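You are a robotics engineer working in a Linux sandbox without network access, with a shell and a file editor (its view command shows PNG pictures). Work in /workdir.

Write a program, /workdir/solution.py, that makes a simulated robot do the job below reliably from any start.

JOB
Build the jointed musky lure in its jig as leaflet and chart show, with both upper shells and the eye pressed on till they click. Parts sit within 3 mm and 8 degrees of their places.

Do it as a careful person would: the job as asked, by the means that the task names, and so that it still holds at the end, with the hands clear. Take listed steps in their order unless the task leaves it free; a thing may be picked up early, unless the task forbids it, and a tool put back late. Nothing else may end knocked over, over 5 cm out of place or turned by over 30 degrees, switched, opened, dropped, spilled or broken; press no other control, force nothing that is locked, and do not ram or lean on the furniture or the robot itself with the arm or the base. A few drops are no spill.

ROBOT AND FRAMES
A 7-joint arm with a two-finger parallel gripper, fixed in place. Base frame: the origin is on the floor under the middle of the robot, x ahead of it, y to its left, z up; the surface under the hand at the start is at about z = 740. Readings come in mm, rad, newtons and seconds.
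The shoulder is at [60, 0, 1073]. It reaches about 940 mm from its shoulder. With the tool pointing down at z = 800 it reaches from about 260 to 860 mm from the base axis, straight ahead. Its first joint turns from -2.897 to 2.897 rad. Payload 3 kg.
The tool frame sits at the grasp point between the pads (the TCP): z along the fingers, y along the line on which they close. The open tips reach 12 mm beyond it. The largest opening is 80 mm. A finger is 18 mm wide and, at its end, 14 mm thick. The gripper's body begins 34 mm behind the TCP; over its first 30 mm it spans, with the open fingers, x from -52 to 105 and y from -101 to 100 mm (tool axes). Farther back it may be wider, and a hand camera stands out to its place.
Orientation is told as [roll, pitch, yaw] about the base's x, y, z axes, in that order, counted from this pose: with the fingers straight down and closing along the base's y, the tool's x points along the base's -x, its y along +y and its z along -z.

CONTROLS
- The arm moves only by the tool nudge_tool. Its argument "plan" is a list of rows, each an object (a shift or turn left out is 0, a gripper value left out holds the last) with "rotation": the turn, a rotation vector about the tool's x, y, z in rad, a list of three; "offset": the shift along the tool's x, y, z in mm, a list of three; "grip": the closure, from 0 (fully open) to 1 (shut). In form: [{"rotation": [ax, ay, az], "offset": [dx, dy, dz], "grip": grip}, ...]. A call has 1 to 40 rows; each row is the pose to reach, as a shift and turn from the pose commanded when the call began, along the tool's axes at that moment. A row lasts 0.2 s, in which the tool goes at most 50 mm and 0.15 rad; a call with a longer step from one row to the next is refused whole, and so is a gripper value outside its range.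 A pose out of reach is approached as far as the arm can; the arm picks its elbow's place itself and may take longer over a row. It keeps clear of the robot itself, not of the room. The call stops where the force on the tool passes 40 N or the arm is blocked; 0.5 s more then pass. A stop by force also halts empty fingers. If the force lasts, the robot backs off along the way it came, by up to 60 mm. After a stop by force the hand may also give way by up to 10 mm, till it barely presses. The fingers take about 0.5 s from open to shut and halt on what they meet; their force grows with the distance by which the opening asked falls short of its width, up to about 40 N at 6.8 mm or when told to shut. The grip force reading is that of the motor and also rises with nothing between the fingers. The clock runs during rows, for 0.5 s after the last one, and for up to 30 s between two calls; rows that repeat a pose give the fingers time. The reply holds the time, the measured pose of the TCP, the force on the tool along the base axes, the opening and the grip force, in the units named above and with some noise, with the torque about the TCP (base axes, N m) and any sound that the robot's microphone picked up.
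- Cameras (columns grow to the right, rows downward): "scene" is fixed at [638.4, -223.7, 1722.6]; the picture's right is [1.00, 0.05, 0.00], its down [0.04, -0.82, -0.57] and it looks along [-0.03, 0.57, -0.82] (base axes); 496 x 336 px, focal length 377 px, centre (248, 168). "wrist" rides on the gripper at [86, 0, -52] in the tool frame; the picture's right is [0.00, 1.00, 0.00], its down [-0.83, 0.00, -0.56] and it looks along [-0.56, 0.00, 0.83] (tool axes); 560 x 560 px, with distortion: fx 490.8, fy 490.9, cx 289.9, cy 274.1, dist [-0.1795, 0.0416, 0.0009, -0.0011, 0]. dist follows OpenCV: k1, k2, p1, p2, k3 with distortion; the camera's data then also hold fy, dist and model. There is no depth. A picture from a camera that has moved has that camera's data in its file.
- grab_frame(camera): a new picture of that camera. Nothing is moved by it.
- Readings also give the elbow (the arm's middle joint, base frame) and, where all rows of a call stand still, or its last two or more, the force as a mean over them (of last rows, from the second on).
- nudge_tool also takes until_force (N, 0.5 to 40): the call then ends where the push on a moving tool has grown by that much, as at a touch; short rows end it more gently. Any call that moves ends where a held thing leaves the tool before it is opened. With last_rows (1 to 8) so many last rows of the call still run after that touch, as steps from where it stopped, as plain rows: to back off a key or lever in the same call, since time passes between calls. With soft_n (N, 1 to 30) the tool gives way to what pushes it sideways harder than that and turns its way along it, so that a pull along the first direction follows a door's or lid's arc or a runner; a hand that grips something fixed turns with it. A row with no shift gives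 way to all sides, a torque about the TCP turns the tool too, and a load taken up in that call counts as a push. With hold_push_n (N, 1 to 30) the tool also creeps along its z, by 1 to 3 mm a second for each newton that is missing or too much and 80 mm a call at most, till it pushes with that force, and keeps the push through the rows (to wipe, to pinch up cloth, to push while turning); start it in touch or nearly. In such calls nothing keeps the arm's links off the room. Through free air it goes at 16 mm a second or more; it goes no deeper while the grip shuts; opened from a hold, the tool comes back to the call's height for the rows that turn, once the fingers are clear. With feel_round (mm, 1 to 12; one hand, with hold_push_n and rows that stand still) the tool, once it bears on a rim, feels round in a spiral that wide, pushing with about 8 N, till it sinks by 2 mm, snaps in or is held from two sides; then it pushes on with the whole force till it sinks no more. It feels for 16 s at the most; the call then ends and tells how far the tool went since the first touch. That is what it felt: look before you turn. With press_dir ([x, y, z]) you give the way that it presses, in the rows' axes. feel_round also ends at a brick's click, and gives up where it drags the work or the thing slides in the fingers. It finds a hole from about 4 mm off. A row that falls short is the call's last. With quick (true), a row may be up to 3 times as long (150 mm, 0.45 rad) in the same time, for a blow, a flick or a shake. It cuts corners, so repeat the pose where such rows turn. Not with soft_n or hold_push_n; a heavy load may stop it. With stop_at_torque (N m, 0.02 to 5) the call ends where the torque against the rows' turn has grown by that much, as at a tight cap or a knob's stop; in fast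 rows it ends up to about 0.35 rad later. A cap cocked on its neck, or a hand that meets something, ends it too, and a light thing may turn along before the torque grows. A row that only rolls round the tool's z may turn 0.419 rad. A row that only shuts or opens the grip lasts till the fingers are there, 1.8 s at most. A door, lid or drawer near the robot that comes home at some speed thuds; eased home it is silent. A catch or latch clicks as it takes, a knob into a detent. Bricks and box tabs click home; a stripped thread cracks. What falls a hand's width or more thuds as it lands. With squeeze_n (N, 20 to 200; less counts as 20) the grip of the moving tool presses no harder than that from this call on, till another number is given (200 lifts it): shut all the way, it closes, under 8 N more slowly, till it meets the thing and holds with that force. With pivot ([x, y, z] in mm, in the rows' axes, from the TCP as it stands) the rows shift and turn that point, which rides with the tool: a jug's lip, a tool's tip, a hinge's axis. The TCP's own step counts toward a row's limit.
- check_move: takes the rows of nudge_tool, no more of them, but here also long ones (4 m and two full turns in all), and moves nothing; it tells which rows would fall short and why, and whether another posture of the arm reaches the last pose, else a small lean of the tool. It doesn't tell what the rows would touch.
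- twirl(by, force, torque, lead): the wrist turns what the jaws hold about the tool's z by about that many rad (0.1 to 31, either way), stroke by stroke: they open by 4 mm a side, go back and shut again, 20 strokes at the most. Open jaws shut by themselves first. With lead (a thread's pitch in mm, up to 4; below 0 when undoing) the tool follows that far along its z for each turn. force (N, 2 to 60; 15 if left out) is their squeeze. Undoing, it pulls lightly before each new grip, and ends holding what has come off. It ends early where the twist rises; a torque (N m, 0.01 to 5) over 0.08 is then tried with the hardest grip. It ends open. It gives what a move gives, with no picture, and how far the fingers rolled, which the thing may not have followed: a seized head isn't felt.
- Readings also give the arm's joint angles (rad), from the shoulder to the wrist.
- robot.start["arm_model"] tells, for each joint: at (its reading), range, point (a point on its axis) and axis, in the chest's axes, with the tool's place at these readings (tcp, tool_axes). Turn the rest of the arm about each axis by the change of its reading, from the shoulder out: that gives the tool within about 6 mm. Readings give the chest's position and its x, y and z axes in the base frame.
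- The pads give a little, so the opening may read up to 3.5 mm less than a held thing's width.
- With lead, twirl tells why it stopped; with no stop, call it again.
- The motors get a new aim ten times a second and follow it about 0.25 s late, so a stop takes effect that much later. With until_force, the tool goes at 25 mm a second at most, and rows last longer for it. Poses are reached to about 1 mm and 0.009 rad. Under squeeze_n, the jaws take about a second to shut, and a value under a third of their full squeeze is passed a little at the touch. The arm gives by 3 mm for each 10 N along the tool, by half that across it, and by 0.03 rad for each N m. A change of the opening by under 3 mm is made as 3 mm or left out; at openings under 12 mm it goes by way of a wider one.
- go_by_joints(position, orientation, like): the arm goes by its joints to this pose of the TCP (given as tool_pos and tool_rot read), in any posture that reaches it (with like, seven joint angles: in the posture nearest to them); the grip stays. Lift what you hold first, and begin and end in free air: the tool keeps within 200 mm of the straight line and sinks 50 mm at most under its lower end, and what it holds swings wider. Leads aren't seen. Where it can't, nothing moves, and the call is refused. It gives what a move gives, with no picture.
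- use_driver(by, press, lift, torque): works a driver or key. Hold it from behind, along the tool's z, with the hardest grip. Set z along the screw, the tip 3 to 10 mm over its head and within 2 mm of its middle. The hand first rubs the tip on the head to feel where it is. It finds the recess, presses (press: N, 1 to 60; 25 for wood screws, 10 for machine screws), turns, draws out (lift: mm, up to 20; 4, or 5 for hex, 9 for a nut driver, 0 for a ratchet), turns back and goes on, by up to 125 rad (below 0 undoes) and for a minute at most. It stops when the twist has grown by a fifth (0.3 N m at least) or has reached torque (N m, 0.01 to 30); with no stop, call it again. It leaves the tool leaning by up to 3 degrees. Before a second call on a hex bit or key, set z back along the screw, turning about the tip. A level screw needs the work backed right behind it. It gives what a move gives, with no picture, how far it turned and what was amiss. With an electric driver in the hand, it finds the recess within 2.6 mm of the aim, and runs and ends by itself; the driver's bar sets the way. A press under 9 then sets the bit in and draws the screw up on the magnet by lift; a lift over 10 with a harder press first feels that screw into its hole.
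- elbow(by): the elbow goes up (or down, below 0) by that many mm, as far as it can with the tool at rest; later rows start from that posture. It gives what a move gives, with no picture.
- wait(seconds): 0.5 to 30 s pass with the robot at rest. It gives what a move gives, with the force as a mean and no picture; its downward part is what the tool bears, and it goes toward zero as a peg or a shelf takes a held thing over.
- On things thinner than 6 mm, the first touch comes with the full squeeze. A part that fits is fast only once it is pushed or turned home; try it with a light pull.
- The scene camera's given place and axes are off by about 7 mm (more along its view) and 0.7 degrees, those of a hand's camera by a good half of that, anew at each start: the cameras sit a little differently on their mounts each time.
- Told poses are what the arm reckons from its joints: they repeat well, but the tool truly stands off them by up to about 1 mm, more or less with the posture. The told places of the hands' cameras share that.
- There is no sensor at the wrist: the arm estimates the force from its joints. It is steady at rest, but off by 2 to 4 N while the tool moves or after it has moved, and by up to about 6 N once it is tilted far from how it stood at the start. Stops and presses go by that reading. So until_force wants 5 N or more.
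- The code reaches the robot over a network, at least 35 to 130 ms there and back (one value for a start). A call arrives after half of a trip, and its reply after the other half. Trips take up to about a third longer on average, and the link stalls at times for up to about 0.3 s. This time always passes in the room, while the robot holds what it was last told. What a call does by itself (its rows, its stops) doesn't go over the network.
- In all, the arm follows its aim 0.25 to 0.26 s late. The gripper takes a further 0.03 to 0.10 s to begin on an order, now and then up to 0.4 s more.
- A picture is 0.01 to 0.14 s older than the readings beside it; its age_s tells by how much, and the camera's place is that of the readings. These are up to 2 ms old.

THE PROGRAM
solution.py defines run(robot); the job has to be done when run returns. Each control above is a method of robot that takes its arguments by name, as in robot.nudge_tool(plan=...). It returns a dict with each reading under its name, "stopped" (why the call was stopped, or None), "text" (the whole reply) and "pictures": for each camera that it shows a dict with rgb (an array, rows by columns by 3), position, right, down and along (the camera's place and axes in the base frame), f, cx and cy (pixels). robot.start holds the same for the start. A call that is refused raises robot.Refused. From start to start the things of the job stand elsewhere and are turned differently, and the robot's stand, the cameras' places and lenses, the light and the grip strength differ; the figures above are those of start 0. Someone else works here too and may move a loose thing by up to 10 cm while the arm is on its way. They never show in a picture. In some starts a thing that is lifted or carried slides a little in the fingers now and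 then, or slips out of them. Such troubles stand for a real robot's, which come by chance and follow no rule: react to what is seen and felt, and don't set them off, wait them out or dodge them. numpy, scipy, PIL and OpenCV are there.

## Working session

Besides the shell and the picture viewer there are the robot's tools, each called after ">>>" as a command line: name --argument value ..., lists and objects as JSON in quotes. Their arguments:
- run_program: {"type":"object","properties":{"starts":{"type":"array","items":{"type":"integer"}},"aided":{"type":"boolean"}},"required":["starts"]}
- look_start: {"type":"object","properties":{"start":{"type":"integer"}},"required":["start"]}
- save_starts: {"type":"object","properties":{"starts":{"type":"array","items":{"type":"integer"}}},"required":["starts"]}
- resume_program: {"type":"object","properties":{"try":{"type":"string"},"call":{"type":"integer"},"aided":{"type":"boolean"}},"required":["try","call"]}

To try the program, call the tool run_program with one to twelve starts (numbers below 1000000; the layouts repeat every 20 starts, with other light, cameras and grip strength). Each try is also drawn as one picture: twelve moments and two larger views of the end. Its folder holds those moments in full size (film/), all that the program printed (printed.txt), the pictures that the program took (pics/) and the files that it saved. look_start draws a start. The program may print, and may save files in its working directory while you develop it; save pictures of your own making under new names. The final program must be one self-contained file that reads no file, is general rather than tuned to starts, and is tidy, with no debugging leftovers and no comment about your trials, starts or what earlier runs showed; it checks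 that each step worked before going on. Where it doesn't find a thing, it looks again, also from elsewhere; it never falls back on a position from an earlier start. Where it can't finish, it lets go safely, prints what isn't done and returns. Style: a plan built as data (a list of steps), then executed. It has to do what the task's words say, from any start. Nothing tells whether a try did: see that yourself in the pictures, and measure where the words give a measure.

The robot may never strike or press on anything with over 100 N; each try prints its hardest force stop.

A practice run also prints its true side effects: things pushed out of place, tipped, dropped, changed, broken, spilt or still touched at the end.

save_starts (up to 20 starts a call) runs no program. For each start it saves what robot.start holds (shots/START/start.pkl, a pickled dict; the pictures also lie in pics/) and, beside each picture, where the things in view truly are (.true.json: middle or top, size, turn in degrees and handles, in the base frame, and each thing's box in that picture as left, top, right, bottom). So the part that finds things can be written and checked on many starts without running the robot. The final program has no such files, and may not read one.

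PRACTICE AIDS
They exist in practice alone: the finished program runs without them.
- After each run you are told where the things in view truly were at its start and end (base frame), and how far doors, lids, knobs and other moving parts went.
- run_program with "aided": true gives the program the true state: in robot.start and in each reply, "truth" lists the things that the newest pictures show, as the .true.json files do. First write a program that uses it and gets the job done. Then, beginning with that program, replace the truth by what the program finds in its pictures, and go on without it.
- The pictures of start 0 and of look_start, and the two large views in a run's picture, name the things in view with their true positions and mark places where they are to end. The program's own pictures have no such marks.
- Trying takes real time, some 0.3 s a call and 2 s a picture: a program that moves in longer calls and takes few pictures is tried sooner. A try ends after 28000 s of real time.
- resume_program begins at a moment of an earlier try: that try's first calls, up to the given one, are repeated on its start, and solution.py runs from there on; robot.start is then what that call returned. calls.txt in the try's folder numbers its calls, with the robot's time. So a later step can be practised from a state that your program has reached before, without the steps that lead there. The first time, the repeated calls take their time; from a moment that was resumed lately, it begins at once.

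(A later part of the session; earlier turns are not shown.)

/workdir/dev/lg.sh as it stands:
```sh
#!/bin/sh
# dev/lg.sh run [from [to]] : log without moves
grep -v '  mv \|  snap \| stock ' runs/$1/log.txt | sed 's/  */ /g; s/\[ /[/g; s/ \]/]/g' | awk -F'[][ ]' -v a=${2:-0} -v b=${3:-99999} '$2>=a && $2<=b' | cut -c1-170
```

```bash
cd /workdir; cat > dev/tr.sh <<'E'
#!/bin/sh
# dev/tr.sh run [from [to]] : only troubles and rescues
dev/lg.sh "$@" | grep 'INJ\|TROUB\|inspect\|set down\|drag\|=====\|joints\|elbow' | sed 's/array//g; s/np.float64//g' | cut -c1-200
E
chmod +x dev/tr.sh; sed -i 's/cut -c1-170/cut -c1-230/' dev/lg.sh; dev/tr.sh 016_start0
```

```text
[22 34s] ===== lower tail shell
[23 34s] elbow [307.9 15.9 1284.9] [238.1, 96.7, 1329.0] [0.337, 0.426, 0.408, 2.066, -0.286, 0.599, -2.951]
[31 52s] INJECTED slip lower tail shell [435.12 549.34 792.65]
[33 57s] TROUBLE the part has slipped from the fingers
[44 75s] inspect lower tail shell lower tail shell [392.25 605.12 740.] 0.54 4 -> (([396.21, 602.81, 743.27]), 0.8, 15, True, '| true [-1. 1.5] dz 17.0 dyaw 0 tilt 16')
[50 97s] set down 0.09 [329.21 635.32] [0. -2. 14.97] 760.52
[64 120s] inspect lower tail shell lower tail shell [329.2 635.48 740.] 0.83 4 -> (([329.19, 635.35, 740.]), 0.76, 0, False, '| true [-0.8 1.3] dz 0.0 dyaw 0 tilt 0')
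[72 141s] INJECTED slip lower tail shell [396.82 568.34 793.25]
[74 145s] TROUBLE the part has slipped from the fingers
[85 162s] inspect lower tail shell lower tail shell [344.45 626.45 740.] 0.83 4 -> (([344.51, 626.44, 740.]), 0.71, 0, False, '| true [-0.5 1.4] dz 0.0 dyaw 0 tilt 0')
[93 182s] INJECTED slip lower tail shell [433.22 530.04 792.25]
[95 186s] TROUBLE the part has slipped from the fingers
[106 204s] inspect lower tail shell lower tail shell [376.64 599.52 740.] 0.61 4 -> (([378.87, 598.36, 741.93]), 0.77, 8, True, '| true [-0.3 1.6] dz 12.9 dyaw 0 tilt 8')
[112 224s] set down 0.07 [329.21 635.32] [0. -1. 18.48] 757.26
[126 248s] inspect lower tail shell lower tail shell [329.48 636.2 740.] 0.81 4 -> (([329.8 , 636.19, 740.41]), 0.76, 0, True, '| true [-0.2 1.2] dz 0.4 dyaw 0 tilt 0')
[132 268s] set down 0.0 [329.21 635.32] [0. 0. 18.31] 760.51
[146 291s] inspect lower tail shell lower tail shell [328.96 635.12 740.] 0.81 4 -> (([328.93, 635.23, 740.59]), 0.78, 0, True, '| true [-1.1 1.2] dz 0.6 dyaw 0 tilt 0')
[152 312s] set down 0.02 [329.21 635.32] [0. 0. 18.19] 760.54
[166 335s] inspect lower tail shell lower tail shell [329.1 635.43 740.] 0.83 4 -> (([328.94, 635.67, 740.49]), 0.77, 1, True, '| true [-1.1 0.7] dz 0.5 dyaw 0 tilt 0')
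[172 355s] set down 0.0 [329.21 635.32] [0. 0. 18.31] 760.55
[186 378s] inspect lower tail shell lower tail shell [328.94 635.88 740.] 0.81 4 -> (([329.07, 635.78, 740.55]), 0.75, 0, True, '| true [-0.9 0.8] dz 0.6 dyaw -0 tilt 0')
[192 398s] set down 0.02 [329.21 635.32] [0. 0. 18.02] 760.63
[206 422s] inspect lower tail shell lower tail shell [328.65 636.02 740.] 0.8 4 -> (([328.92, 636.08, 740.45]), 0.74, 0, True, '| true [-0.1 1.1] dz 0.4 dyaw -0 tilt 0')
[212 443s] set down 0.02 [329.21 635.32] [0. 0. 17.49] 760.52
[226 467s] inspect lower tail shell lower tail shell [328.91 635.43 740.] 0.82 4 -> (([328.97, 635.35, 740.59]), 0.77, 0, True, '| true [-1. 1.3] dz 0.6 dyaw -1 tilt 0')
[232 488s] set down 0.02 [329.21 635.32] [0. 0. 17.49] 760.6
[246 511s] inspect lower tail shell lower tail shell [328.45 635.05 740.] 0.82 4 -> (([328.69, 635.12, 740.65]), 0.77, 0, True, '| true [-0.3 1.1] dz 0.6 dyaw 0 tilt 0')
[252 532s] set down 0.02 [329.21 635.32] [0. 0. 17.72] 760.59
[266 556s] inspect lower tail shell lower tail shell [328.16 634.78 740.] 0.82 4 -> (([328.23, 635. , 740.62]), 0.8, 1, True, '| true [-0.8 1.] dz 0.6 dyaw 0 tilt 0')
[272 577s] set down 0.0 [329.21 635.32] [0. 0. 17.61] 760.51
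[286 600s] inspect lower tail shell lower tail shell [328.39 635.7 740.] 0.83 4 -> (([328.56, 635.57, 740.]), 0.72, 0, False, '| true [-0.4 1.6] dz 0.0 dyaw 0 tilt 0')
[300 631s] ===== lower head shell
[314 653s] ===== joint link
[336 687s] inspect joint link joint link [397.87 369.82 740.] 0.6 4 -> (([398.07, 369.72, 740.]), 0.64, 0, False, '| true [-0.9 0.7] dz 0.0 dyaw -0 tilt 0')
[350 712s] ===== rattle chamber
[358 721s] INJECTED slip rattle chamber [545.02 439.44 809.65]
[360 724s] TROUBLE the part has slipped from the fingers
[371 742s] inspect rattle chamber rattle chamber [567.67 498.83 740.] 0.82 4 -> (([567.75, 498.73, 740.55]), 0.75, 1, True, '| true [-0.3 0.7] dz 0.5 dyaw 155 tilt 0')
[377 758s] set down 0.0 [401.67 378.63] [0. 0. 18.75] 754.0
[391 783s] inspect rattle chamber rattle chamber [401.45 379.84 740.] 0.8 4 -> (([401.68, 379.37, 740.41]), 0.76, 1, True, '| true [-0.3 0.4] dz 0.4 dyaw 124 tilt 0')
[397 800s] set down 0.0 [401.67 378.63] [0. 0. 47.75] 754.0
[411 824s] inspect rattle chamber rattle chamber [401.18 378.46 740.] 0.79 4 -> (([401.6 , 378.6 , 740.48]), 0.69, 1, True, '| true [-0.4 0.6] dz 0.5 dyaw -143 tilt 0')
[417 841s] set down 0.0 [401.67 378.63] [0. 0. 35.66] 754.0
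[431 865s] inspect rattle chamber rattle chamber [400.9 378.83 740.] 0.79 4 -> (([401.09, 378.48, 740.55]), 0.77, 0, True, '| true [-0.9 0.5] dz 0.5 dyaw -26 tilt 0')
[437 881s] set down 0.0 [401.67 378.63] [0. 0. 47.63] 754.0
[438 884s] TROUBLE the part has slipped from the fingers
[449 901s] inspect rattle chamber rattle chamber [405.34 378.58 740.] 0.79 4 -> (([405.44, 378.43, 740.7]), 0.72, 1, True, '| true [-0.6 0.4] dz 0.7 dyaw 56 tilt 0')
[455 918s] set down 0.0 [401.67 378.63] [0. 0. 36.63] 754.0
[469 942s] inspect rattle chamber rattle chamber [401.38 378.46 740.] 0.81 4 -> (([401.23, 378.56, 740.]), 0.74, 0, False, '| true [-0.8 0.6] dz 0.0 dyaw -98 tilt 0')
[483 967s] ===== small slug
[484 967s] elbow [343.1 37.9 1232.] [275.0, 124.2, 1285.1] [0.419, 0.618, 0.325, 1.861, -0.291, 0.71, -0.925]
[492 976s] INJECTED slip small slug [467.12 482.54 810.95]
[494 981s] TROUBLE the part has slipped from the fingers
[505 999s] inspect small slug small slug [482.48 446.01 740.] 0 4 -> (([470.74, 478.76, 767.42]), 0.61, 43, True, '| true [-0.7 1.1] dz 13.2 dyaw 165 tilt 43')
[511 1015s] set down 0.97 [375.69 400.55] [-0. -29. 31.92] 759.81
[516 1024s] elbow [276. 52.1 1311.8] [276.0, 52.1, 1311.8] [0.014, 0.531, 0.639, 2.62, -0.379, -0.251, -0.536]
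[526 1041s] inspect small slug small slug [375.38 400.89 740.] 0.68 4 -> (([375.73, 400.92, 740.4]), 0.71, 0, True, '| true [-0.3 0.9] dz 0.4 dyaw -149 tilt 0')
[532 1058s] set down 0.0 [375.69 400.55] [0. 0. 36.65] 754.0
[537 1065s] elbow [290. 52. 1299.1] [209.0, 128.1, 1334.0] [0.595, 0.396, 0.276, 2.347, -0.255, 0.424, -0.461]
[547 1083s] inspect small slug small slug [375.1 400.88 740.] 0.65 4 -> (([375.13, 400.9 , 740.77]), 0.69, 0, True, '| true [-0.9 0.9] dz 0.8 dyaw 74 tilt 0')
[553 1099s] set down 0.0 [375.69 400.55] [0. 0. 47.93] 754.0
[567 1123s] inspect small slug small slug [374.97 401.07 740.] 0.7 4 -> (([375.11, 401. , 740.48]), 0.68, 0, True, '| true [-0.9 1.] dz 0.5 dyaw -178 tilt 0')
[573 1138s] TROUBLE the part has slipped from the fingers
[584 1155s] inspect small slug small slug [375.09 401.03 740.] 0.64 4 -> (([375.47, 400.92, 740.72]), 0.71, 0, True, '| true [-0.5 0.9] dz 0.7 dyaw -137 tilt 0')
[590 1170s] set down 0.0 [375.69 400.55] [0. 0. 47.25] 754.0
[604 1194s] inspect small slug small slug [374.66 401.17 740.] 0.66 4 -> (([374.96, 401.44, 740.51]), 0.68, 0, True, '| true [-1. 1.4] dz 0.5 dyaw -161 tilt 0')
[610 1209s] set down 0.0 [375.69 400.55] [0. 0. 42.55] 754.0
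[624 1233s] inspect small slug small slug [375.15 400.91 740.] 0.67 4 -> (([375.54, 400.8 , 740.62]), 0.69, 0, True, '| true [-0.5 0.8] dz 0.6 dyaw 56 tilt 0')
[630 1250s] TROUBLE the part has slipped from the fingers
[641 1267s] inspect small slug small slug [357.58 404.55 740.] 0.44 4 -> (([351.55, 409.33, 747.32]), 0.56, 88, True, '| true [-0.9 0.7] dz 10.6 dyaw -176 tilt 90')
[647 1286s] set down 4.77 [297.43 346.45] [0. 54. 14.93] 758.4
[661 1313s] inspect small slug small slug [295.13 345.19 740.] 0.63 4 -> (([295.36, 345.1 , 740.44]), 0.68, 0, True, '| true [-0.6 1.1] dz 0.4 dyaw 58 tilt 0')
[667 1328s] set down 0.0 [297.43 346.45] [0. 0. 35.29] 754.0
[681 1352s] inspect small slug small slug [296.84 345.96 740.] 0.65 4 -> (([296.88, 345.99, 740.54]), 0.69, 0, True, '| true [-1.1 1.] dz 0.5 dyaw 147 tilt 0')
[687 1366s] set down 0.0 [297.43 346.45] [0. 0. 47.72] 754.0
[701 1390s] inspect small slug small slug [296.96 346.23 740.] 0.6 4 -> (([296.99, 346.08, 740.5]), 0.69, 0, True, '| true [-1. 1.1] dz 0.5 dyaw 81 tilt 0')
[707 1406s] set down 0.0 [297.43 346.45] [0. 0. 46.64] 754.0
[721 1430s] inspect small slug small slug [297.07 346.51 740.] 0.59 4 -> (([297.28, 346.57, 740.68]), 0.66, 0, True, '| true [-0.7 1.6] dz 0.7 dyaw -52 tilt 0')
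[727 1445s] set down 0.0 [297.43 346.45] [0. 0. 33.41] 754.0
[741 1469s] inspect small slug small slug [296.19 345.63 740.] 0.63 4 -> (([296.76, 345.7 , 740.72]), 0.71, 0, True, '| true [-0.2 0.7] dz 0.7 dyaw 82 tilt 0')
[747 1484s] set down 0.0 [297.43 346.45] [0. 0. 46.81] 754.0
```

```bash
cd /workdir && f() { dev/tr.sh $1 | grep -v "set down 0.0[0-9]* \|74[01]\.[0-9 ]*\]), [0-9.]*, [0-3], True" | sed 's/| true//; s/dyaw.*tilt/T/; s/[(),]//g; s/TROUBLE the part has slipped from the fingers/slip/' | cut -c1-160; }; f 016_start1; echo; f 016_start2; echo; f 016_start5
```

```text
[34 57s] ===== lower tail shell
[48 84s] ===== lower head shell
[50 89s] TROUBLE the lower head shell is not where it was
[61 106s] inspect lower head shell lower head shell [293.81 392.36 740.] 0.92 4 -> [293.92 392.89 740.] 0.78 0 False ' [0.9 -0.1] dz 0.0 T 0'
[75 143s] ===== joint link
[89 162s] ===== rattle chamber
[90 162s] elbow [317.9 91.9 1251.2] [264.2 142.9 1284.0] [0.471 0.63 0.426 1.874 -0.375 0.714 0.333]
[98 172s] INJECTED slip rattle chamber [467.54 434.94 808.83]
[100 175s] slip
[142 254s] elbow [284.9 22.8 1307.9] [233.1 94.0 1333.9] [0.367 0.4 0.318 2.353 -0.288 0.421 -0.56]
[212 388s] inspect rattle chamber rattle chamber [443.84 335.71 740.] 0.81 4 -> [443.86 336.01 740.] 0.78 0 False ' [0.9 0.] dz 0.0 T 0'
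[226 412s] ===== small slug
[240 431s] ===== large slug
[248 440s] INJECTED slip large slug [622.24 307.64 788.63]
[250 443s] slip
[261 460s] inspect large slug large slug [656.24 248.28 740.] 0.69 4 -> [656.55 248.42 740.] 0.79 0 False ' [0.6 -0.6] dz 0.0 T 0'
[275 486s] ===== wire hanger
[289 508s] ===== wire hanger
[297 520s] INJECTED slip wire hanger [384.24 558.54 810.93]
[299 524s] slip
[310 542s] inspect wire hanger wire hanger [318.03 562.83 740.] 0.46 4 -> [316.86 555.89 745.65] 0.53 88 True ' [0.5 0.3] dz 7.0 T 90'
[316 578s] set down 6.73 [296.15 584.06] [0. 51. 53.55] 755.55
[330 604s] inspect wire hanger wire hanger [291.86 581.39 740.] 0.69 4 -> [293.7  582.89 741.54] 0.63 15 True ' [0.6 -0.1] dz 13.1 T 16'
[350 645s] inspect wire hanger wire hanger [296.6 584.11 740.] 0.69 4 -> [296.84 584.44 740.] 0.6 0 False ' [0.2 0.3] dz 0.0 T 0'
[364 669s] ===== wire hanger
[378 688s] ===== wire hanger
[392 709s] ===== diving lip
[402 722s] INJECTED slip diving lip [537.44 362.84 821.33]
[404 727s] slip
[415 743s] inspect diving lip diving lip [557.53 403.97 740.] 0 4 -> [560.47 399.67 769.44] 0.68 1 True ' [0.5 -0.3] dz -0.6 T 0'
[435 787s] inspect diving lip diving lip [653.36 289. 740.] 0 4 -> [653.36 288.61 740.] 0.63 0 False ' [0.4 -0.4] dz 0.0 T 0'
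[452 823s] ===== upper tail shell
[459 832s] set down 0.55 [726.87 271.45] [0. -15. 110.61] 756.67
[479 872s] ===== upper head shell
[494 899s] ===== glass eye
[502 908s] INJECTED slip glass eye [570.84 386.74 820.63]
[504 912s] slip
[515 929s] inspect glass eye glass eye [572.17 345.87 740.] 0 4 -> [578.15 332.49 751.98] 0.93 0 True ' [1.2 -0.5] dz -0.0 T 0'
[535 967s] inspect glass eye glass eye [483.89 281.32 740.] 0.94 4 -> [484.18 281.61 740.] 0.93 0 False ' [1.2 -0.4] dz 0.0 T 0'
[543 980s] INJECTED slip glass eye [567.04 381.24 813.53]
[545 984s] slip
[556 1001s] inspect glass eye glass eye [500.51 330.22 740.] 0.6 4 -> [499.52 329.34 751.42] 0.72 175 True ' [0.5 -0.2] dz 6.2 T 180'
[562 1017s] set down 23.7 [441.18 291.72] [-0. 37. -2.73] 756.0
[576 1042s] inspect glass eye glass eye [432.54 286.95 740.] 0.6 4 -> [431.23 285.46 751.5] 0.69 173 True ' [0.4 0.1] dz 6.3 T 180'
[582 1057s] set down 22.86 [441.18 291.72] [0. -33. 11.28] 756.22
[596 1085s] inspect glass eye glass eye [450.87 302.3 740.] 0.66 4 -> [449.82 301.04 751.17] 0.74 173 True ' [0.5 -0.4] dz 5.9 T 180'
[602 1102s] set down 23.01 [441.18 291.72] [-0. 35. 18.96] 756.01
[607 1112s] elbow [154.9 264.9 1238.] [216.1 206.0 1272.9] [1.025 0.668 -0.321 1.855 0.038 1.237 -0.3]
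[617 1129s] inspect glass eye glass eye [435.29 282.73 740.] 0.61 4 -> [434.26 281.37 751.31] 0.74 174 True ' [1. -0.1] dz 6.1 T 180'
[623 1142s] set down 22.86 [441.18 291.72] [0. -33. 32.95] 756.23
[628 1152s] elbow [308.1 -74. 1272.1] [288.1 -2.0 1307.1] [-0.175 0.538 0.473 2.677 -0.653 -0.417 -0.374]
[638 1170s] inspect glass eye glass eye [447.13 304.11 740.] 0.6 4 -> [445.82 302.71 751.09] 0.75 174 True ' [0.6 0.2] dz 5.9 T 180'
[644 1187s] set down 23.06 [459.77 265.68] [-0. 36. 20.88] 756.0
[649 1198s] elbow [162.9 269.9 1225.] [210.8 220.1 1261.0] [-2.028 -0.724 2.656 1.834 0.136 1.265 -0.403]
[659 1214s] inspect glass eye glass eye [454.79 255.89 740.] 0.54 4 -> [453.48 254.52 751.29] 0.73 174 True ' [0.3 0.] dz 6.0 T 180'
[665 1228s] set down 22.96 [459.77 265.68] [-0. -33. 45.] 756.24
[679 1254s] inspect glass eye glass eye [468.06 283.58 740.] 0.55 4 -> None
[681 1273s] TROUBLE the glass eye is not where it was
[692 1290s] inspect glass eye glass eye [467.09 282.92 740.] 0.57 4 -> None
[694 1312s] TROUBLE the glass eye is not where it was
[705 1329s] inspect glass eye glass eye [467.34 283.35 740.] 0.54 4 -> None
[719 1365s] inspect glass eye small slug [755.53 839.92 740.] 0.24 0 -> None
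[719 1365s] inspect glass eye small slug [1145.03 60.28 740.] 0.3 0 -> None
[749 1401s] inspect glass eye wire hanger [1094.92 10.28 740.] 0.27 0 -> None
[751 1408s] TROUBLE the glass eye is not where it was
[753 1410s] elbow [305. -94. 1268.1] [223.0 55.8 1350.9] [0.117 0.314 0.454 2.405 -0.304 0.469 -0.483]
[763 1427s] inspect glass eye glass eye [467.63 283.04 740.] 0.58 4 -> None
[765 1448s] TROUBLE the glass eye is not where it was
[776 1465s] inspect glass eye glass eye [467.77 283.3 740.] 0.59 4 -> None
[778 1486s] TROUBLE the glass eye is not where it was

[22 35s] ===== lower tail shell
[29 48s] set down 1.02 [149. 714.48] [0. 30. 169.98] 756.32
[30 52s] slip
[41 73s] inspect lower tail shell lower tail shell [149.63 716.32 740.] 0.86 4 -> [149.36 716.56 740.] 0.83 0 False ' [1.4 -1.4] dz 0.0 T 0'
[55 105s] ===== lower head shell
[64 119s] TROUBLE the lower head shell has slid in the fingers
[67 127s] slip
[78 144s] inspect lower head shell lower head shell [551.81 126.83 740.] 0.91 4 -> [551.68 126.8  740.] 0.81 0 False ' [-0.3 -1.2] dz 0.0 T 0'
[80 163s] TROUBLE the lower head shell is not where it was
[91 180s] inspect lower head shell lower head shell [585.84 61.56 740.] 0.94 4 -> [585.61 61.38 740.] 0.83 0 False ' [-0.4 -1.6] dz 0.0 T 0'
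[105 216s] ===== joint link
[113 226s] INJECTED slip joint link [468.02 487.33 805.38]
[115 234s] slip
[126 255s] inspect joint link joint link [506.98 480.29 740.] 0 4 -> [493.27 492.22 763.17] 0.68 30 True ' [1.2 -1.8] dz 19.1 T 29'
[132 270s] set down 0.61 [379.85 316.54] [-0. -13. 63.6] 755.42
[146 296s] inspect joint link joint link [380.44 317.24 740.] 0.72 4 -> [380.15 317.29 740.] 0.69 0 False ' [0.2 -0.7] dz 0.0 T 0'
[160 324s] ===== rattle chamber
[161 324s] elbow [317.8 92.2 1251.1] [263.0 144.0 1285.0] [0.483 0.625 0.415 1.878 -0.374 0.71 0.323]
[175 344s] ===== small slug
[189 362s] ===== large slug
[197 370s] INJECTED slip large slug [544.32 398.13 801.08]
[199 375s] slip
[210 392s] inspect large slug large slug [568.5 365.84 740.] 0 4 -> [560.99 319.98 751.83] 0.78 0 True ''
[230 435s] inspect large slug large slug [467.45 306.58 740.] 0.73 4 -> [467.24 306.72 740.] 0.79 0 False ''
[244 461s] ===== wire hanger
[258 482s] ===== wire hanger
[272 501s] ===== wire hanger
[280 510s] INJECTED slip wire hanger [470.32 607.43 787.58]
[282 515s] slip
[293 536s] inspect wire hanger wire hanger [463.15 637.95 740.] 0.52 4 -> [463.5  631.5  745.48] 0.55 89 True ' [0.9 -0.6] dz 5.6 T 90'
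[299 570s] set down 13.59 [243.19 696.3] [0. 57. 95.66] 762.38
[313 598s] inspect wire hanger wire hanger [243.19 696.3 740.] 0 4 -> [264.47 694.58 745.65] 0.58 88 True ' [1.1 -0.7] dz 6.2 T 90'
[319 617s] set down 6.16 [190.72 677.51] [0. 51. -81.23] 755.55
[333 644s] inspect wire hanger wire hanger [206.73 676.25 740.] 0.43 4 -> [198.17 679.79 745.96] 0.56 90 True ' [1.6 -1.] dz 6.5 T 90'
[339 658s] TROUBLE the wire hanger is not in the fingers
[341 659s] elbow [263.9 253.9 1101.] [204.2 284.1 1146.0] [1.011 1.103 0.358 1.162 0.215 1.19 -2.143]
[351 678s] inspect wire hanger wire hanger [198.7 680.09 745.96] 0 4 -> [194.15 698.38 746.11] 0.59 89 True ' [1.5 -0.8] dz 6.7 T 90'
[357 697s] TROUBLE the wire hanger is not in the fingers
[359 698s] elbow [-74.2 289.1 1145.9] [51.8 295.9 1211.1] [1.669 0.887 -0.251 1.604 -0.707 0.548 1.773]
[369 716s] inspect wire hanger wire hanger [195.61 699.21 746.11] 0 4 -> [182.86 709.2  745.78] 0.56 89 True ' [0.7 -1.4] dz 6.4 T 90'
[375 735s] set down 6.26 [149. 714.48] [0. 51. 82.58] 755.55
[389 764s] inspect wire hanger wire hanger [149. 714.48 740.] 0 4 -> [143.6  714.55 745.41] 0.57 89 True ' [0.7 -0.8] dz 5.9 T 90'
[395 783s] set down 6.21 [149. 714.48] [-0. 51. -81.87] 755.55
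[409 810s] inspect wire hanger wire hanger [149. 714.48 740.] 0 4 -> [171.74 709.43 745.53] 0.55 87 True ' [0.5 -1.1] dz 6.7 T 90'
[415 844s] set down 5.92 [145.29 684.71] [0. 51. 84.34] 755.55
[429 874s] inspect wire hanger wire hanger [145.29 684.71 740.] 0 4 -> [125.35 693.84 745.59] 0.57 89 True ' [1.5 -1.] dz 6.2 T 90'
[435 890s] set down 6.27 [141.58 654.94] [0. 51. 73.3] 755.55
[449 917s] inspect wire hanger wire hanger [145.22 658.86 740.] 0.57 4 -> [144.26 655.89 741.67] 0.67 15 True ' [0.9 -0.9] dz 13.1 T 16'
[469 957s] inspect wire hanger wire hanger [141.51 655.09 740.] 0.73 4 -> [141.22 655.11 740.] 0.62 0 False ' [1. -0.9] dz 0.0 T 0'
[483 986s] ===== wire hanger
[497 1010s] ===== diving lip
[507 1022s] INJECTED slip diving lip [538.92 362.33 821.98]
[509 1027s] slip
[520 1044s] inspect diving lip diving lip [573.36 395.88 740.] 0 4 -> [630.53 439.65 740.8] 0.54 27 True ' [1.4 -3.1] dz 26.9 T 154'
[526 1062s] set down 0.35 [687.13 353.71] [0. 9. 50.01] 764.48
[540 1087s] inspect diving lip diving lip [687.13 353.71 740.] 0 4 -> [687.73 352.49 740.] 0.65 0 False ' [0.7 -1.5] dz 0.0 T 180'

[22 37s] ===== lower tail shell
[30 52s] INJECTED slip lower tail shell [321.97 610.42 791.94]
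[32 56s] slip
[43 74s] inspect lower tail shell lower tail shell [252.28 647.67 740.] 0.91 4 -> [251.77 647.66 740.] 0.79 0 False ' [-1.2 0.7] dz 0.0 T 0'
[51 95s] INJECTED slip lower tail shell [394.47 559.72 797.14]
[53 100s] slip
[64 119s] inspect lower tail shell lower tail shell [354.63 586.01 740.] 0 4 -> [340.51 583.56 763.2] 0.8 31 True ' [-1.6 1.] dz 31.0 T 31'
[70 139s] set down 0.44 [225.63 482.35] [0. 12. 11.35] 760.48
[144 300s] inspect lower tail shell lower tail shell [225.09 482.5 740.] 0.92 4 -> [224.74 482.77 740.] 0.8 0 False ' [-1.3 0.8] dz 0.0 T 0'
[158 333s] ===== lower head shell
[172 354s] ===== joint link
[180 364s] INJECTED slip joint link [220.87 559.22 786.94]
[182 368s] slip
[193 387s] inspect joint link joint link [188.4 557.89 740.] 0.81 4 -> [187.81 558.16 740.] 0.64 0 False ' [-1.2 0.2] dz 0.0 T 0'
[207 414s] ===== rattle chamber
[221 432s] ===== small slug
[229 441s] INJECTED slip small slug [456.17 427.02 801.14]
[231 445s] slip
[242 464s] inspect small slug small slug [461.37 387.96 740.] 0 4 -> [487.11 372.78 747.55] 0.55 90 True ' [-1.5 1.1] dz 8.6 T 90'
[248 480s] set down 3.93 [402.23 292.19] [0. 51. 5.17] 755.55
[262 507s] inspect small slug small slug [403.1 292.28 740.] 0.82 4 -> [402.73 292.73 740.] 0.75 0 False ' [-0.3 0.7] dz 0.0 T 180'
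[276 534s] ===== large slug
[290 555s] ===== wire hanger
[304 576s] ===== wire hanger
[306 582s] TROUBLE the wire hanger is not where it was
[323 622s] set down 0.13 [183.58 617.76] [0. -3. 3.3] 758.01
[337 647s] inspect wire hanger wire hanger [184.3 618.42 740.] 0.75 4 -> [183.98 618.52 740.] 0.65 0 False ' [-2.1 0.6] dz 0.0 T 0'
[351 672s] ===== wire hanger
[365 694s] ===== wire hanger
[379 718s] ===== diving lip
[389 730s] INJECTED slip diving lip [537.17 419.02 823.24]
[391 734s] slip
[402 751s] inspect diving lip diving lip [577.33 443.84 740.] 0 4 -> [570.44 490.71 741.76] 0.65 63 True ' [-1.1 0.6] dz 10.0 T 116'
[402 751s] drag diving lip [575.83 478.22 765.25] [-25.  43.3 0.]
[405 768s] TROUBLE there was no room to take the diving lip
[416 787s] inspect diving lip diving lip [550.44 525.35 741.76] 0 4 -> [570.45 491.4  741.26] 0.64 63 True ' [-1.1 1.3] dz 9.5 T 115'
[416 787s] drag diving lip [575.83 478.93 764.8] [-25.  43.3 0.]
[419 806s] TROUBLE there was no room to take the diving lip
[430 825s] inspect diving lip diving lip [550.45 526.04 741.26] 0 4 -> [570.21 492.48 741.62] 0.63 64 True ' [-1.4 1.2] dz 9.6 T 115'
[430 825s] drag diving lip [575.57 479.88 764.9] [-25.  43.3 0.]
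[433 844s] TROUBLE there was no room to take the diving lip
[444 862s] inspect diving lip diving lip [550.21 527.12 741.62] 0 4 -> [570.36 493.31 741.66] 0.58 64 True ' [-1.3 0.8] dz 9.4 T 114'
[444 862s] drag diving lip [575.61 480.5  764.62] [-25.  43.3 0.]
[447 881s] TROUBLE there was no room to take the diving lip
[458 900s] inspect diving lip diving lip [550.36 527.95 741.66] 0 4 -> [570.26 493.62 741.34] 0.6 65 True ' [-1.4 1.1] dz 9.1 T 114'
[458 900s] drag diving lip [575.47 480.81 764.31] [-25.  43.3 0.]
[461 919s] TROUBLE there was no room to take the diving lip
[472 937s] inspect diving lip diving lip [550.26 528.27 741.34] 0 4 -> [570.18 494.22 741.46] 0.6 65 True ' [-0.6 0.5] dz 9.1 T 114'
[472 937s] drag diving lip [577.3  477.72 763.49] [-25.  43.3 0.]
[475 956s] TROUBLE there was no room to take the diving lip
[486 975s] inspect diving lip diving lip [550.18 528.86 741.46] 0 4 -> [595.11 472.21 741.62] 0.54 89 True ' [-0.8 0.8] dz 2.1 T 90'
[486 975s] drag diving lip [576.81 479.23 756.05] [-25.  43.3 0.]
[489 992s] TROUBLE there was no room to take the diving lip
[500 1011s] inspect diving lip diving lip [575.11 506.85 741.62] 0 4 -> [575.16 505.41 742.13] 0.44 80 True ' [-1.5 0.8] dz 5.2 T 90'
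[506 1052s] slip
[517 1070s] inspect diving lip diving lip [575.59 503.89 740.] 0 4 -> [581.46 500.31 741.6] 0.49 79 True ' [-1.1 0.8] dz 4.9 T 90'
[519 1107s] TROUBLE the diving lip is not where it was
[530 1126s] inspect diving lip diving lip [581.46 500.31 741.6] 0 4 -> [556.9  524.59 742.59] 0.46 80 True ' [-0.4 0.2] dz 5.6 T 90'
[532 1160s] TROUBLE the diving lip is not where it was
[543 1179s] inspect diving lip diving lip [556.9 524.59 742.59] 0 4 -> [556.97 524.6  741.19] 0.47 81 True ' [-0.5 0.] dz 4.2 T 90'
[549 1218s] set down 13.51 [382.01 314.34] [0. 80. 88.84] 785.58
[554 1228s] elbow [107. 277. 1239.9] [107.0 277.0 1239.9] [1.443 0.782 -0.138 2.011 -0.939 1.518 -0.351]
[564 1247s] inspect diving lip diving lip [382.01 314.34 740.] 0 4 -> [386.02 312.06 740.39] 0.45 81 True ' [-0.6 0.4] dz 3.2 T 90'
[570 1287s] set down 13.93 [420.94 268.75] [0. 80. 91.81] 785.58
[575 1297s] elbow [-9.1 297. 1188.9] [112.9 274.0 1242.0] [1.461 0.778 -0.279 2.066 -0.909 1.417 -0.372]
[585 1317s] inspect diving lip diving lip [420.94 268.75 740.] 0 4 -> [444.33 236.59 743.01] 0.47 83 True ' [-0.7 0.4] dz 5.1 T 90'
[587 1356s] TROUBLE the diving lip is not where it was
```

```bash
cd /workdir; ls; cat build.sh; wc -l src/*.py dev/dbg.py dev/exp4.py
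```

```text
build.sh
dev
pics
runs
shots
solution.py
src
start0
#!/bin/sh
# ./build.sh [extra files appended for development]
cat src/[0-9]*.py > dev/sol.py
cat dev/sol.py "$@" > solution.py
   77 src/0_base.py
  138 src/1_shapes.py
  228 src/2_fit.py
  234 src/3_find.py
  151 src/3_trace.py
  152 src/4_arm.py
  255 src/5_room.py
  601 src/6_job.py
   43 dev/dbg.py
   28 dev/exp4.py
 1907 total
```

```bash
cd /workdir; cat src/0_base.py src/1_shapes.py
```

```text
"""Builds the jointed musky lure in its jig.

The hand camera surveys the table and is calibrated on the jig. Every part is
then found by fitting its outline to the pictures, picked, checked in the hand,
set in under force control and checked in its place. Lengths are in mm, angles
in rad; a pose is a 4 x 4 matrix, and a part's origin lies in its underside.
"""
from dataclasses import dataclass, field, replace
from functools import cache, lru_cache
from itertools import combinations, product
from operator import itemgetter

import cv2
import numpy as np
from scipy.optimize import least_squares
from scipy.spatial import ConvexHull, cKDTree
from scipy.spatial.transform import Rotation

TABLE = 740.0
SHOULDER = np.array([60.0, 0.0, 1073.0])
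PI = np.pi
ALL_ROUND = np.radians(np.arange(0, 360, 15))
inv = np.linalg.inv
norm = np.linalg.norm


# ---------------------------------------------------------------- poses

def pose(position=(0, 0, 0), turn=(0, 0, 0)):
    T = np.eye(4)
    T[:3, :3] = Rotation.from_rotvec(turn).as_matrix()
    T[:3, 3] = position
    return T


def level(x=0.0, y=0.0, z=0.0, yaw=0.0):
    return pose((x, y, z), (0, 0, yaw))


def apply(T, points):
    return np.asarray(points, float) @ T[:3, :3].T + T[:3, 3]


def raised(T, height):
    return level(z=height) @ T


def yaw_of(T):
    return np.arctan2(T[1, 0], T[0, 0])


def tilt_of(T):
    return np.arccos(np.clip(T[..., 2, 2], -1, 1))


def wrap(angle, around=0.0):
    return (angle - around + PI) % (2 * PI) + around - PI


def apart(A, B):
    """The level distance between two poses."""
    return norm(A[:2, 3] - B[:2, 3])


def joining(A, B):
    """The level pose midway between two, with its x pointing from the first to the second."""
    return level(*(A + B)[:3, 3] / 2, np.arctan2(*(B - A)[1::-1, 3]))


def bearing(point):
    return np.arctan2(point[1] - SHOULDER[1], point[0] - SHOULDER[0])


def polar(azimuth, radius, z):
    return np.array([SHOULDER[0] + radius * np.cos(azimuth), SHOULDER[1] + radius * np.sin(azimuth), z])


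# ---------------------------------------------------------------- shapes

@dataclass
class Shape:
    """Convex bodies, whose silhouettes show as edges, and lines that show from above or from below."""
    bodies: list
    lines: list = field(default_factory=list)
    below: list = field(default_factory=list)

    def __add__(self, other):
        return Shape(self.bodies + other.bodies, self.lines + other.lines, self.below + other.below)

    def at(self, T):
        return Shape(*([apply(T, points) for points in group] for group in (self.bodies, self.lines, self.below)))

    def two_sided(self):
        """The same from below as from above, for a part that is 16 high."""
        return Shape(self.bodies, self.lines, [line * [1, 1, -1] + [0, 0, 16] for line in self.lines])

    @property
    def middle(self):
        points = np.vstack(self.bodies)
        return (points.min(0) + points.max(0)) / 2


def circle(radius, z, x=0.0, y=0.0, corners=24):
    a = np.linspace(0, 2 * PI, corners + 1)
    return np.c_[x + radius * np.cos(a), y + radius * np.sin(a), np.full(len(a), z)]


def rectangle(x0, x1, y0, y1, z):
    return np.array([[x0, y0, z], [x1, y0, z], [x1, y1, z], [x0, y1, z], [x0, y0, z]], float)


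def box(x0, x1, y0, y1, z0, z1):
    return np.vstack([rectangle(x0, x1, y0, y1, z0), rectangle(x0, x1, y0, y1, z1)])


def turned(profile):
    """A round body from (radius, height) pairs."""
    return np.vstack([circle(r, z) for r, z in profile])


def cylinder(radius, sunk=0.0):
    """A chamfered dowel, 16 high, of which the lowest `sunk` mm are hidden."""
    foot = [(radius, sunk)] if sunk else [(radius - 1.3, 0), (radius, 1.3)]
    top = [(radius, 14.4), (radius - 1.3, 16)]
    return Shape([turned(foot + top)], [circle(*ring) for ring in top])


def wire(x0, x1):
    return Shape([], [np.array([[x0, y, 8.0], [x1, y, 8.0]]) for y in (-0.9, 0.9)])


def hanger(sunk=0.0):
    return cylinder(6, sunk) + HANGER_WIRE


def link(sunk=0.0):
    return cylinder(6, sunk).at(level(-19)) + cylinder(6, sunk).at(level(19)) + wire(-12, 12)


def shell_rim(outline, z, scale=1.0, inset=0.0):
    x, w = np.array(outline, float)
    x = x * (1 - inset / x[-1])
    side = np.c_[x, w * scale, np.full(len(x), z)]
    return np.vstack([side, side[::-1] * [1, -1, 1], side[:1]])


def shell_body(outline):
    """An upper shell: seam at z = 0, back at z = 18."""
    return np.vstack([shell_rim(outline, *ring) for ring in SHELL_PROFILE])


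def lower_shell(outline, pockets):
    body = shell_body(outline) * [1, 1, -1] + [0, 0, SEAM]
    rims = [circle(r, SEAM, x, y) for x, y, r in pockets]
    return Shape([body], [shell_rim(outline, SEAM)] + rims)


def lip():
    """A polished plate, of which mainly the upper edge shows; blade and tang are symmetric about z = 18."""
    blade, tang = [(-24, 28), (-17, 36), (1.7, 36), (8.3, 28)], [(8.3, 26), (22.3, 26), (24, 24.3)]
    bodies = [np.array([[x, y, h] for x in (-2, 2) for y, z in top for h in (z, 36 - z)], float) for top in (blade, tang)]
    chamfers = [np.array([[x, *a], [x, *b]], float) for x in (-2, 2) for a, b in (blade[:2], blade[2:])]
    return Shape(bodies, [rectangle(-2, 2, -17, 1.7, 36), rectangle(-2, 2, 8.3, 22.3, 26)] + chamfers)


def jig():
    peg = turned([(3.9, 0), (3.9, 11.2), (2.4, 14)])
    pegs = [(152.3, 0), (-152.3, 0)] + [(x, s * y) for x, y in JIG_PEGS for s in (1, -1)]
    board = Shape([box(*JIG_BOARD, -JIG_HEIGHT, 0)], [rectangle(*JIG_BOARD, 0)])
    return board + Shape([peg + [x, y, 0] for x, y in pegs] + [box(-36.7, -33.3, -14.5, 14.5, 0, 11.5)])


SEAM = 18.0
POCKET_DEPTH = 9.0
JIG_HEIGHT = 12.0
JIG_BOARD = (-167.15, 167.15, -65.35, 45.45)
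JIG_TABS = Shape([box(s * 167, s * 189, -11, 11, -JIG_HEIGHT, -8) for s in (1, -1)])
JIG_PEGS = [(-128.95, 17.7), (-48.15, 24.95), (-8.55, 28.6), (123.0, 22.5)]
SHELL_PROFILE = [(0, 1, 0), (6, 1, 0), (11, 0.975, 0.2), (15, 0.83, 1.8), (17, 0.64, 2.5), (18, 0.35, 3.5)]
HEAD = [[-90, -70, -50, -30, -10, 10, 30, 50, 65, 76, 84, 88, 90],
        [20.7, 23.6, 25.5, 26.6, 27, 26.4, 24.7, 21.6, 17.9, 13.8, 9.3, 5.1, 1.6]]
TAIL = [[-55, -40, -20, 0, 20, 40, 55], [7.3, 12, 15.7, 18.05, 19.5, 20.2, 20.4]]
HEAD_POCKETS = [(-74, 0, 6.5), (-45, 5, 9), (-14, -7, 10.5), (16, -11, 6.5), (70, 0, 6.5)]
TAIL_POCKETS = [(-36, 0, 6.5), (-11, -5, 6.5), (14, -3, 8), (39, 0, 6.5)]
EYE_PROFILE = [(7, 0), (7.5, 0.6), (7.5, 7.5), (6.6, 9.35), (4.2, 10.55)]
EYE_SEAT = (52.0, 0.0, 18.2)
HANGER_WIRE = wire(7, 21.5) + Shape([], [circle(r, 8, 26.5) for r in (3.4, 5.0)])
SLOTTED_BLOCK = Shape([box(-24, 24, -24, 24, 0, 14)], [rectangle(-24, -3, -24, 24, 14), rectangle(3, 24, -24, 24, 14)])
LIP_IN_BLOCK = level(0, 4.8, 5)
ROUND_PARTS = ('rattle chamber', 'small slug', 'large slug', 'glass eye')

# How a part that is the same either way up turns over into itself.
FLIPS = {name: pose((0, 0, 16), (PI, 0, 0)) for name in ('joint link', 'wire hanger') + ROUND_PARTS[:3]}
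FLIPS['diving lip'] = pose((0, 0, 36), (0, PI, 0))

SHAPES = {
    'jig': jig(),
    'tabs': JIG_TABS,
    'lower tail shell': lower_shell(TAIL, TAIL_POCKETS),
    'lower head shell': lower_shell(HEAD, HEAD_POCKETS) + Shape([], [rectangle(44, 49, -8, -21, SEAM)[[3, 0, 1, 2]]]),
    'upper tail shell': Shape([shell_body(TAIL)]),
    'upper head shell': Shape([shell_body(HEAD)], [circle(9.5, EYE_SEAT[2], *EYE_SEAT[:2])]),
    'joint link': link().two_sided(),
    'wire hanger': hanger().two_sided(),
    'barrel': cylinder(6).two_sided(),
    'rattle chamber': cylinder(8.5).two_sided(),
    'small slug': cylinder(7.5).two_sided(),
    'large slug': cylinder(10).two_sided(),
    'glass eye': Shape([turned(EYE_PROFILE)], [circle(3.5, 10.55)], [circle(7, 0), circle(3.1, 0)]),
    'diving lip': lip(),
    'block': Shape([box(-24, 24, -24, 24, 0, 14)], [rectangle(-24, 24, -24, 24, 14)]),
    'block with lip': SLOTTED_BLOCK.at(inv(LIP_IN_BLOCK)) + lip(),
}
```

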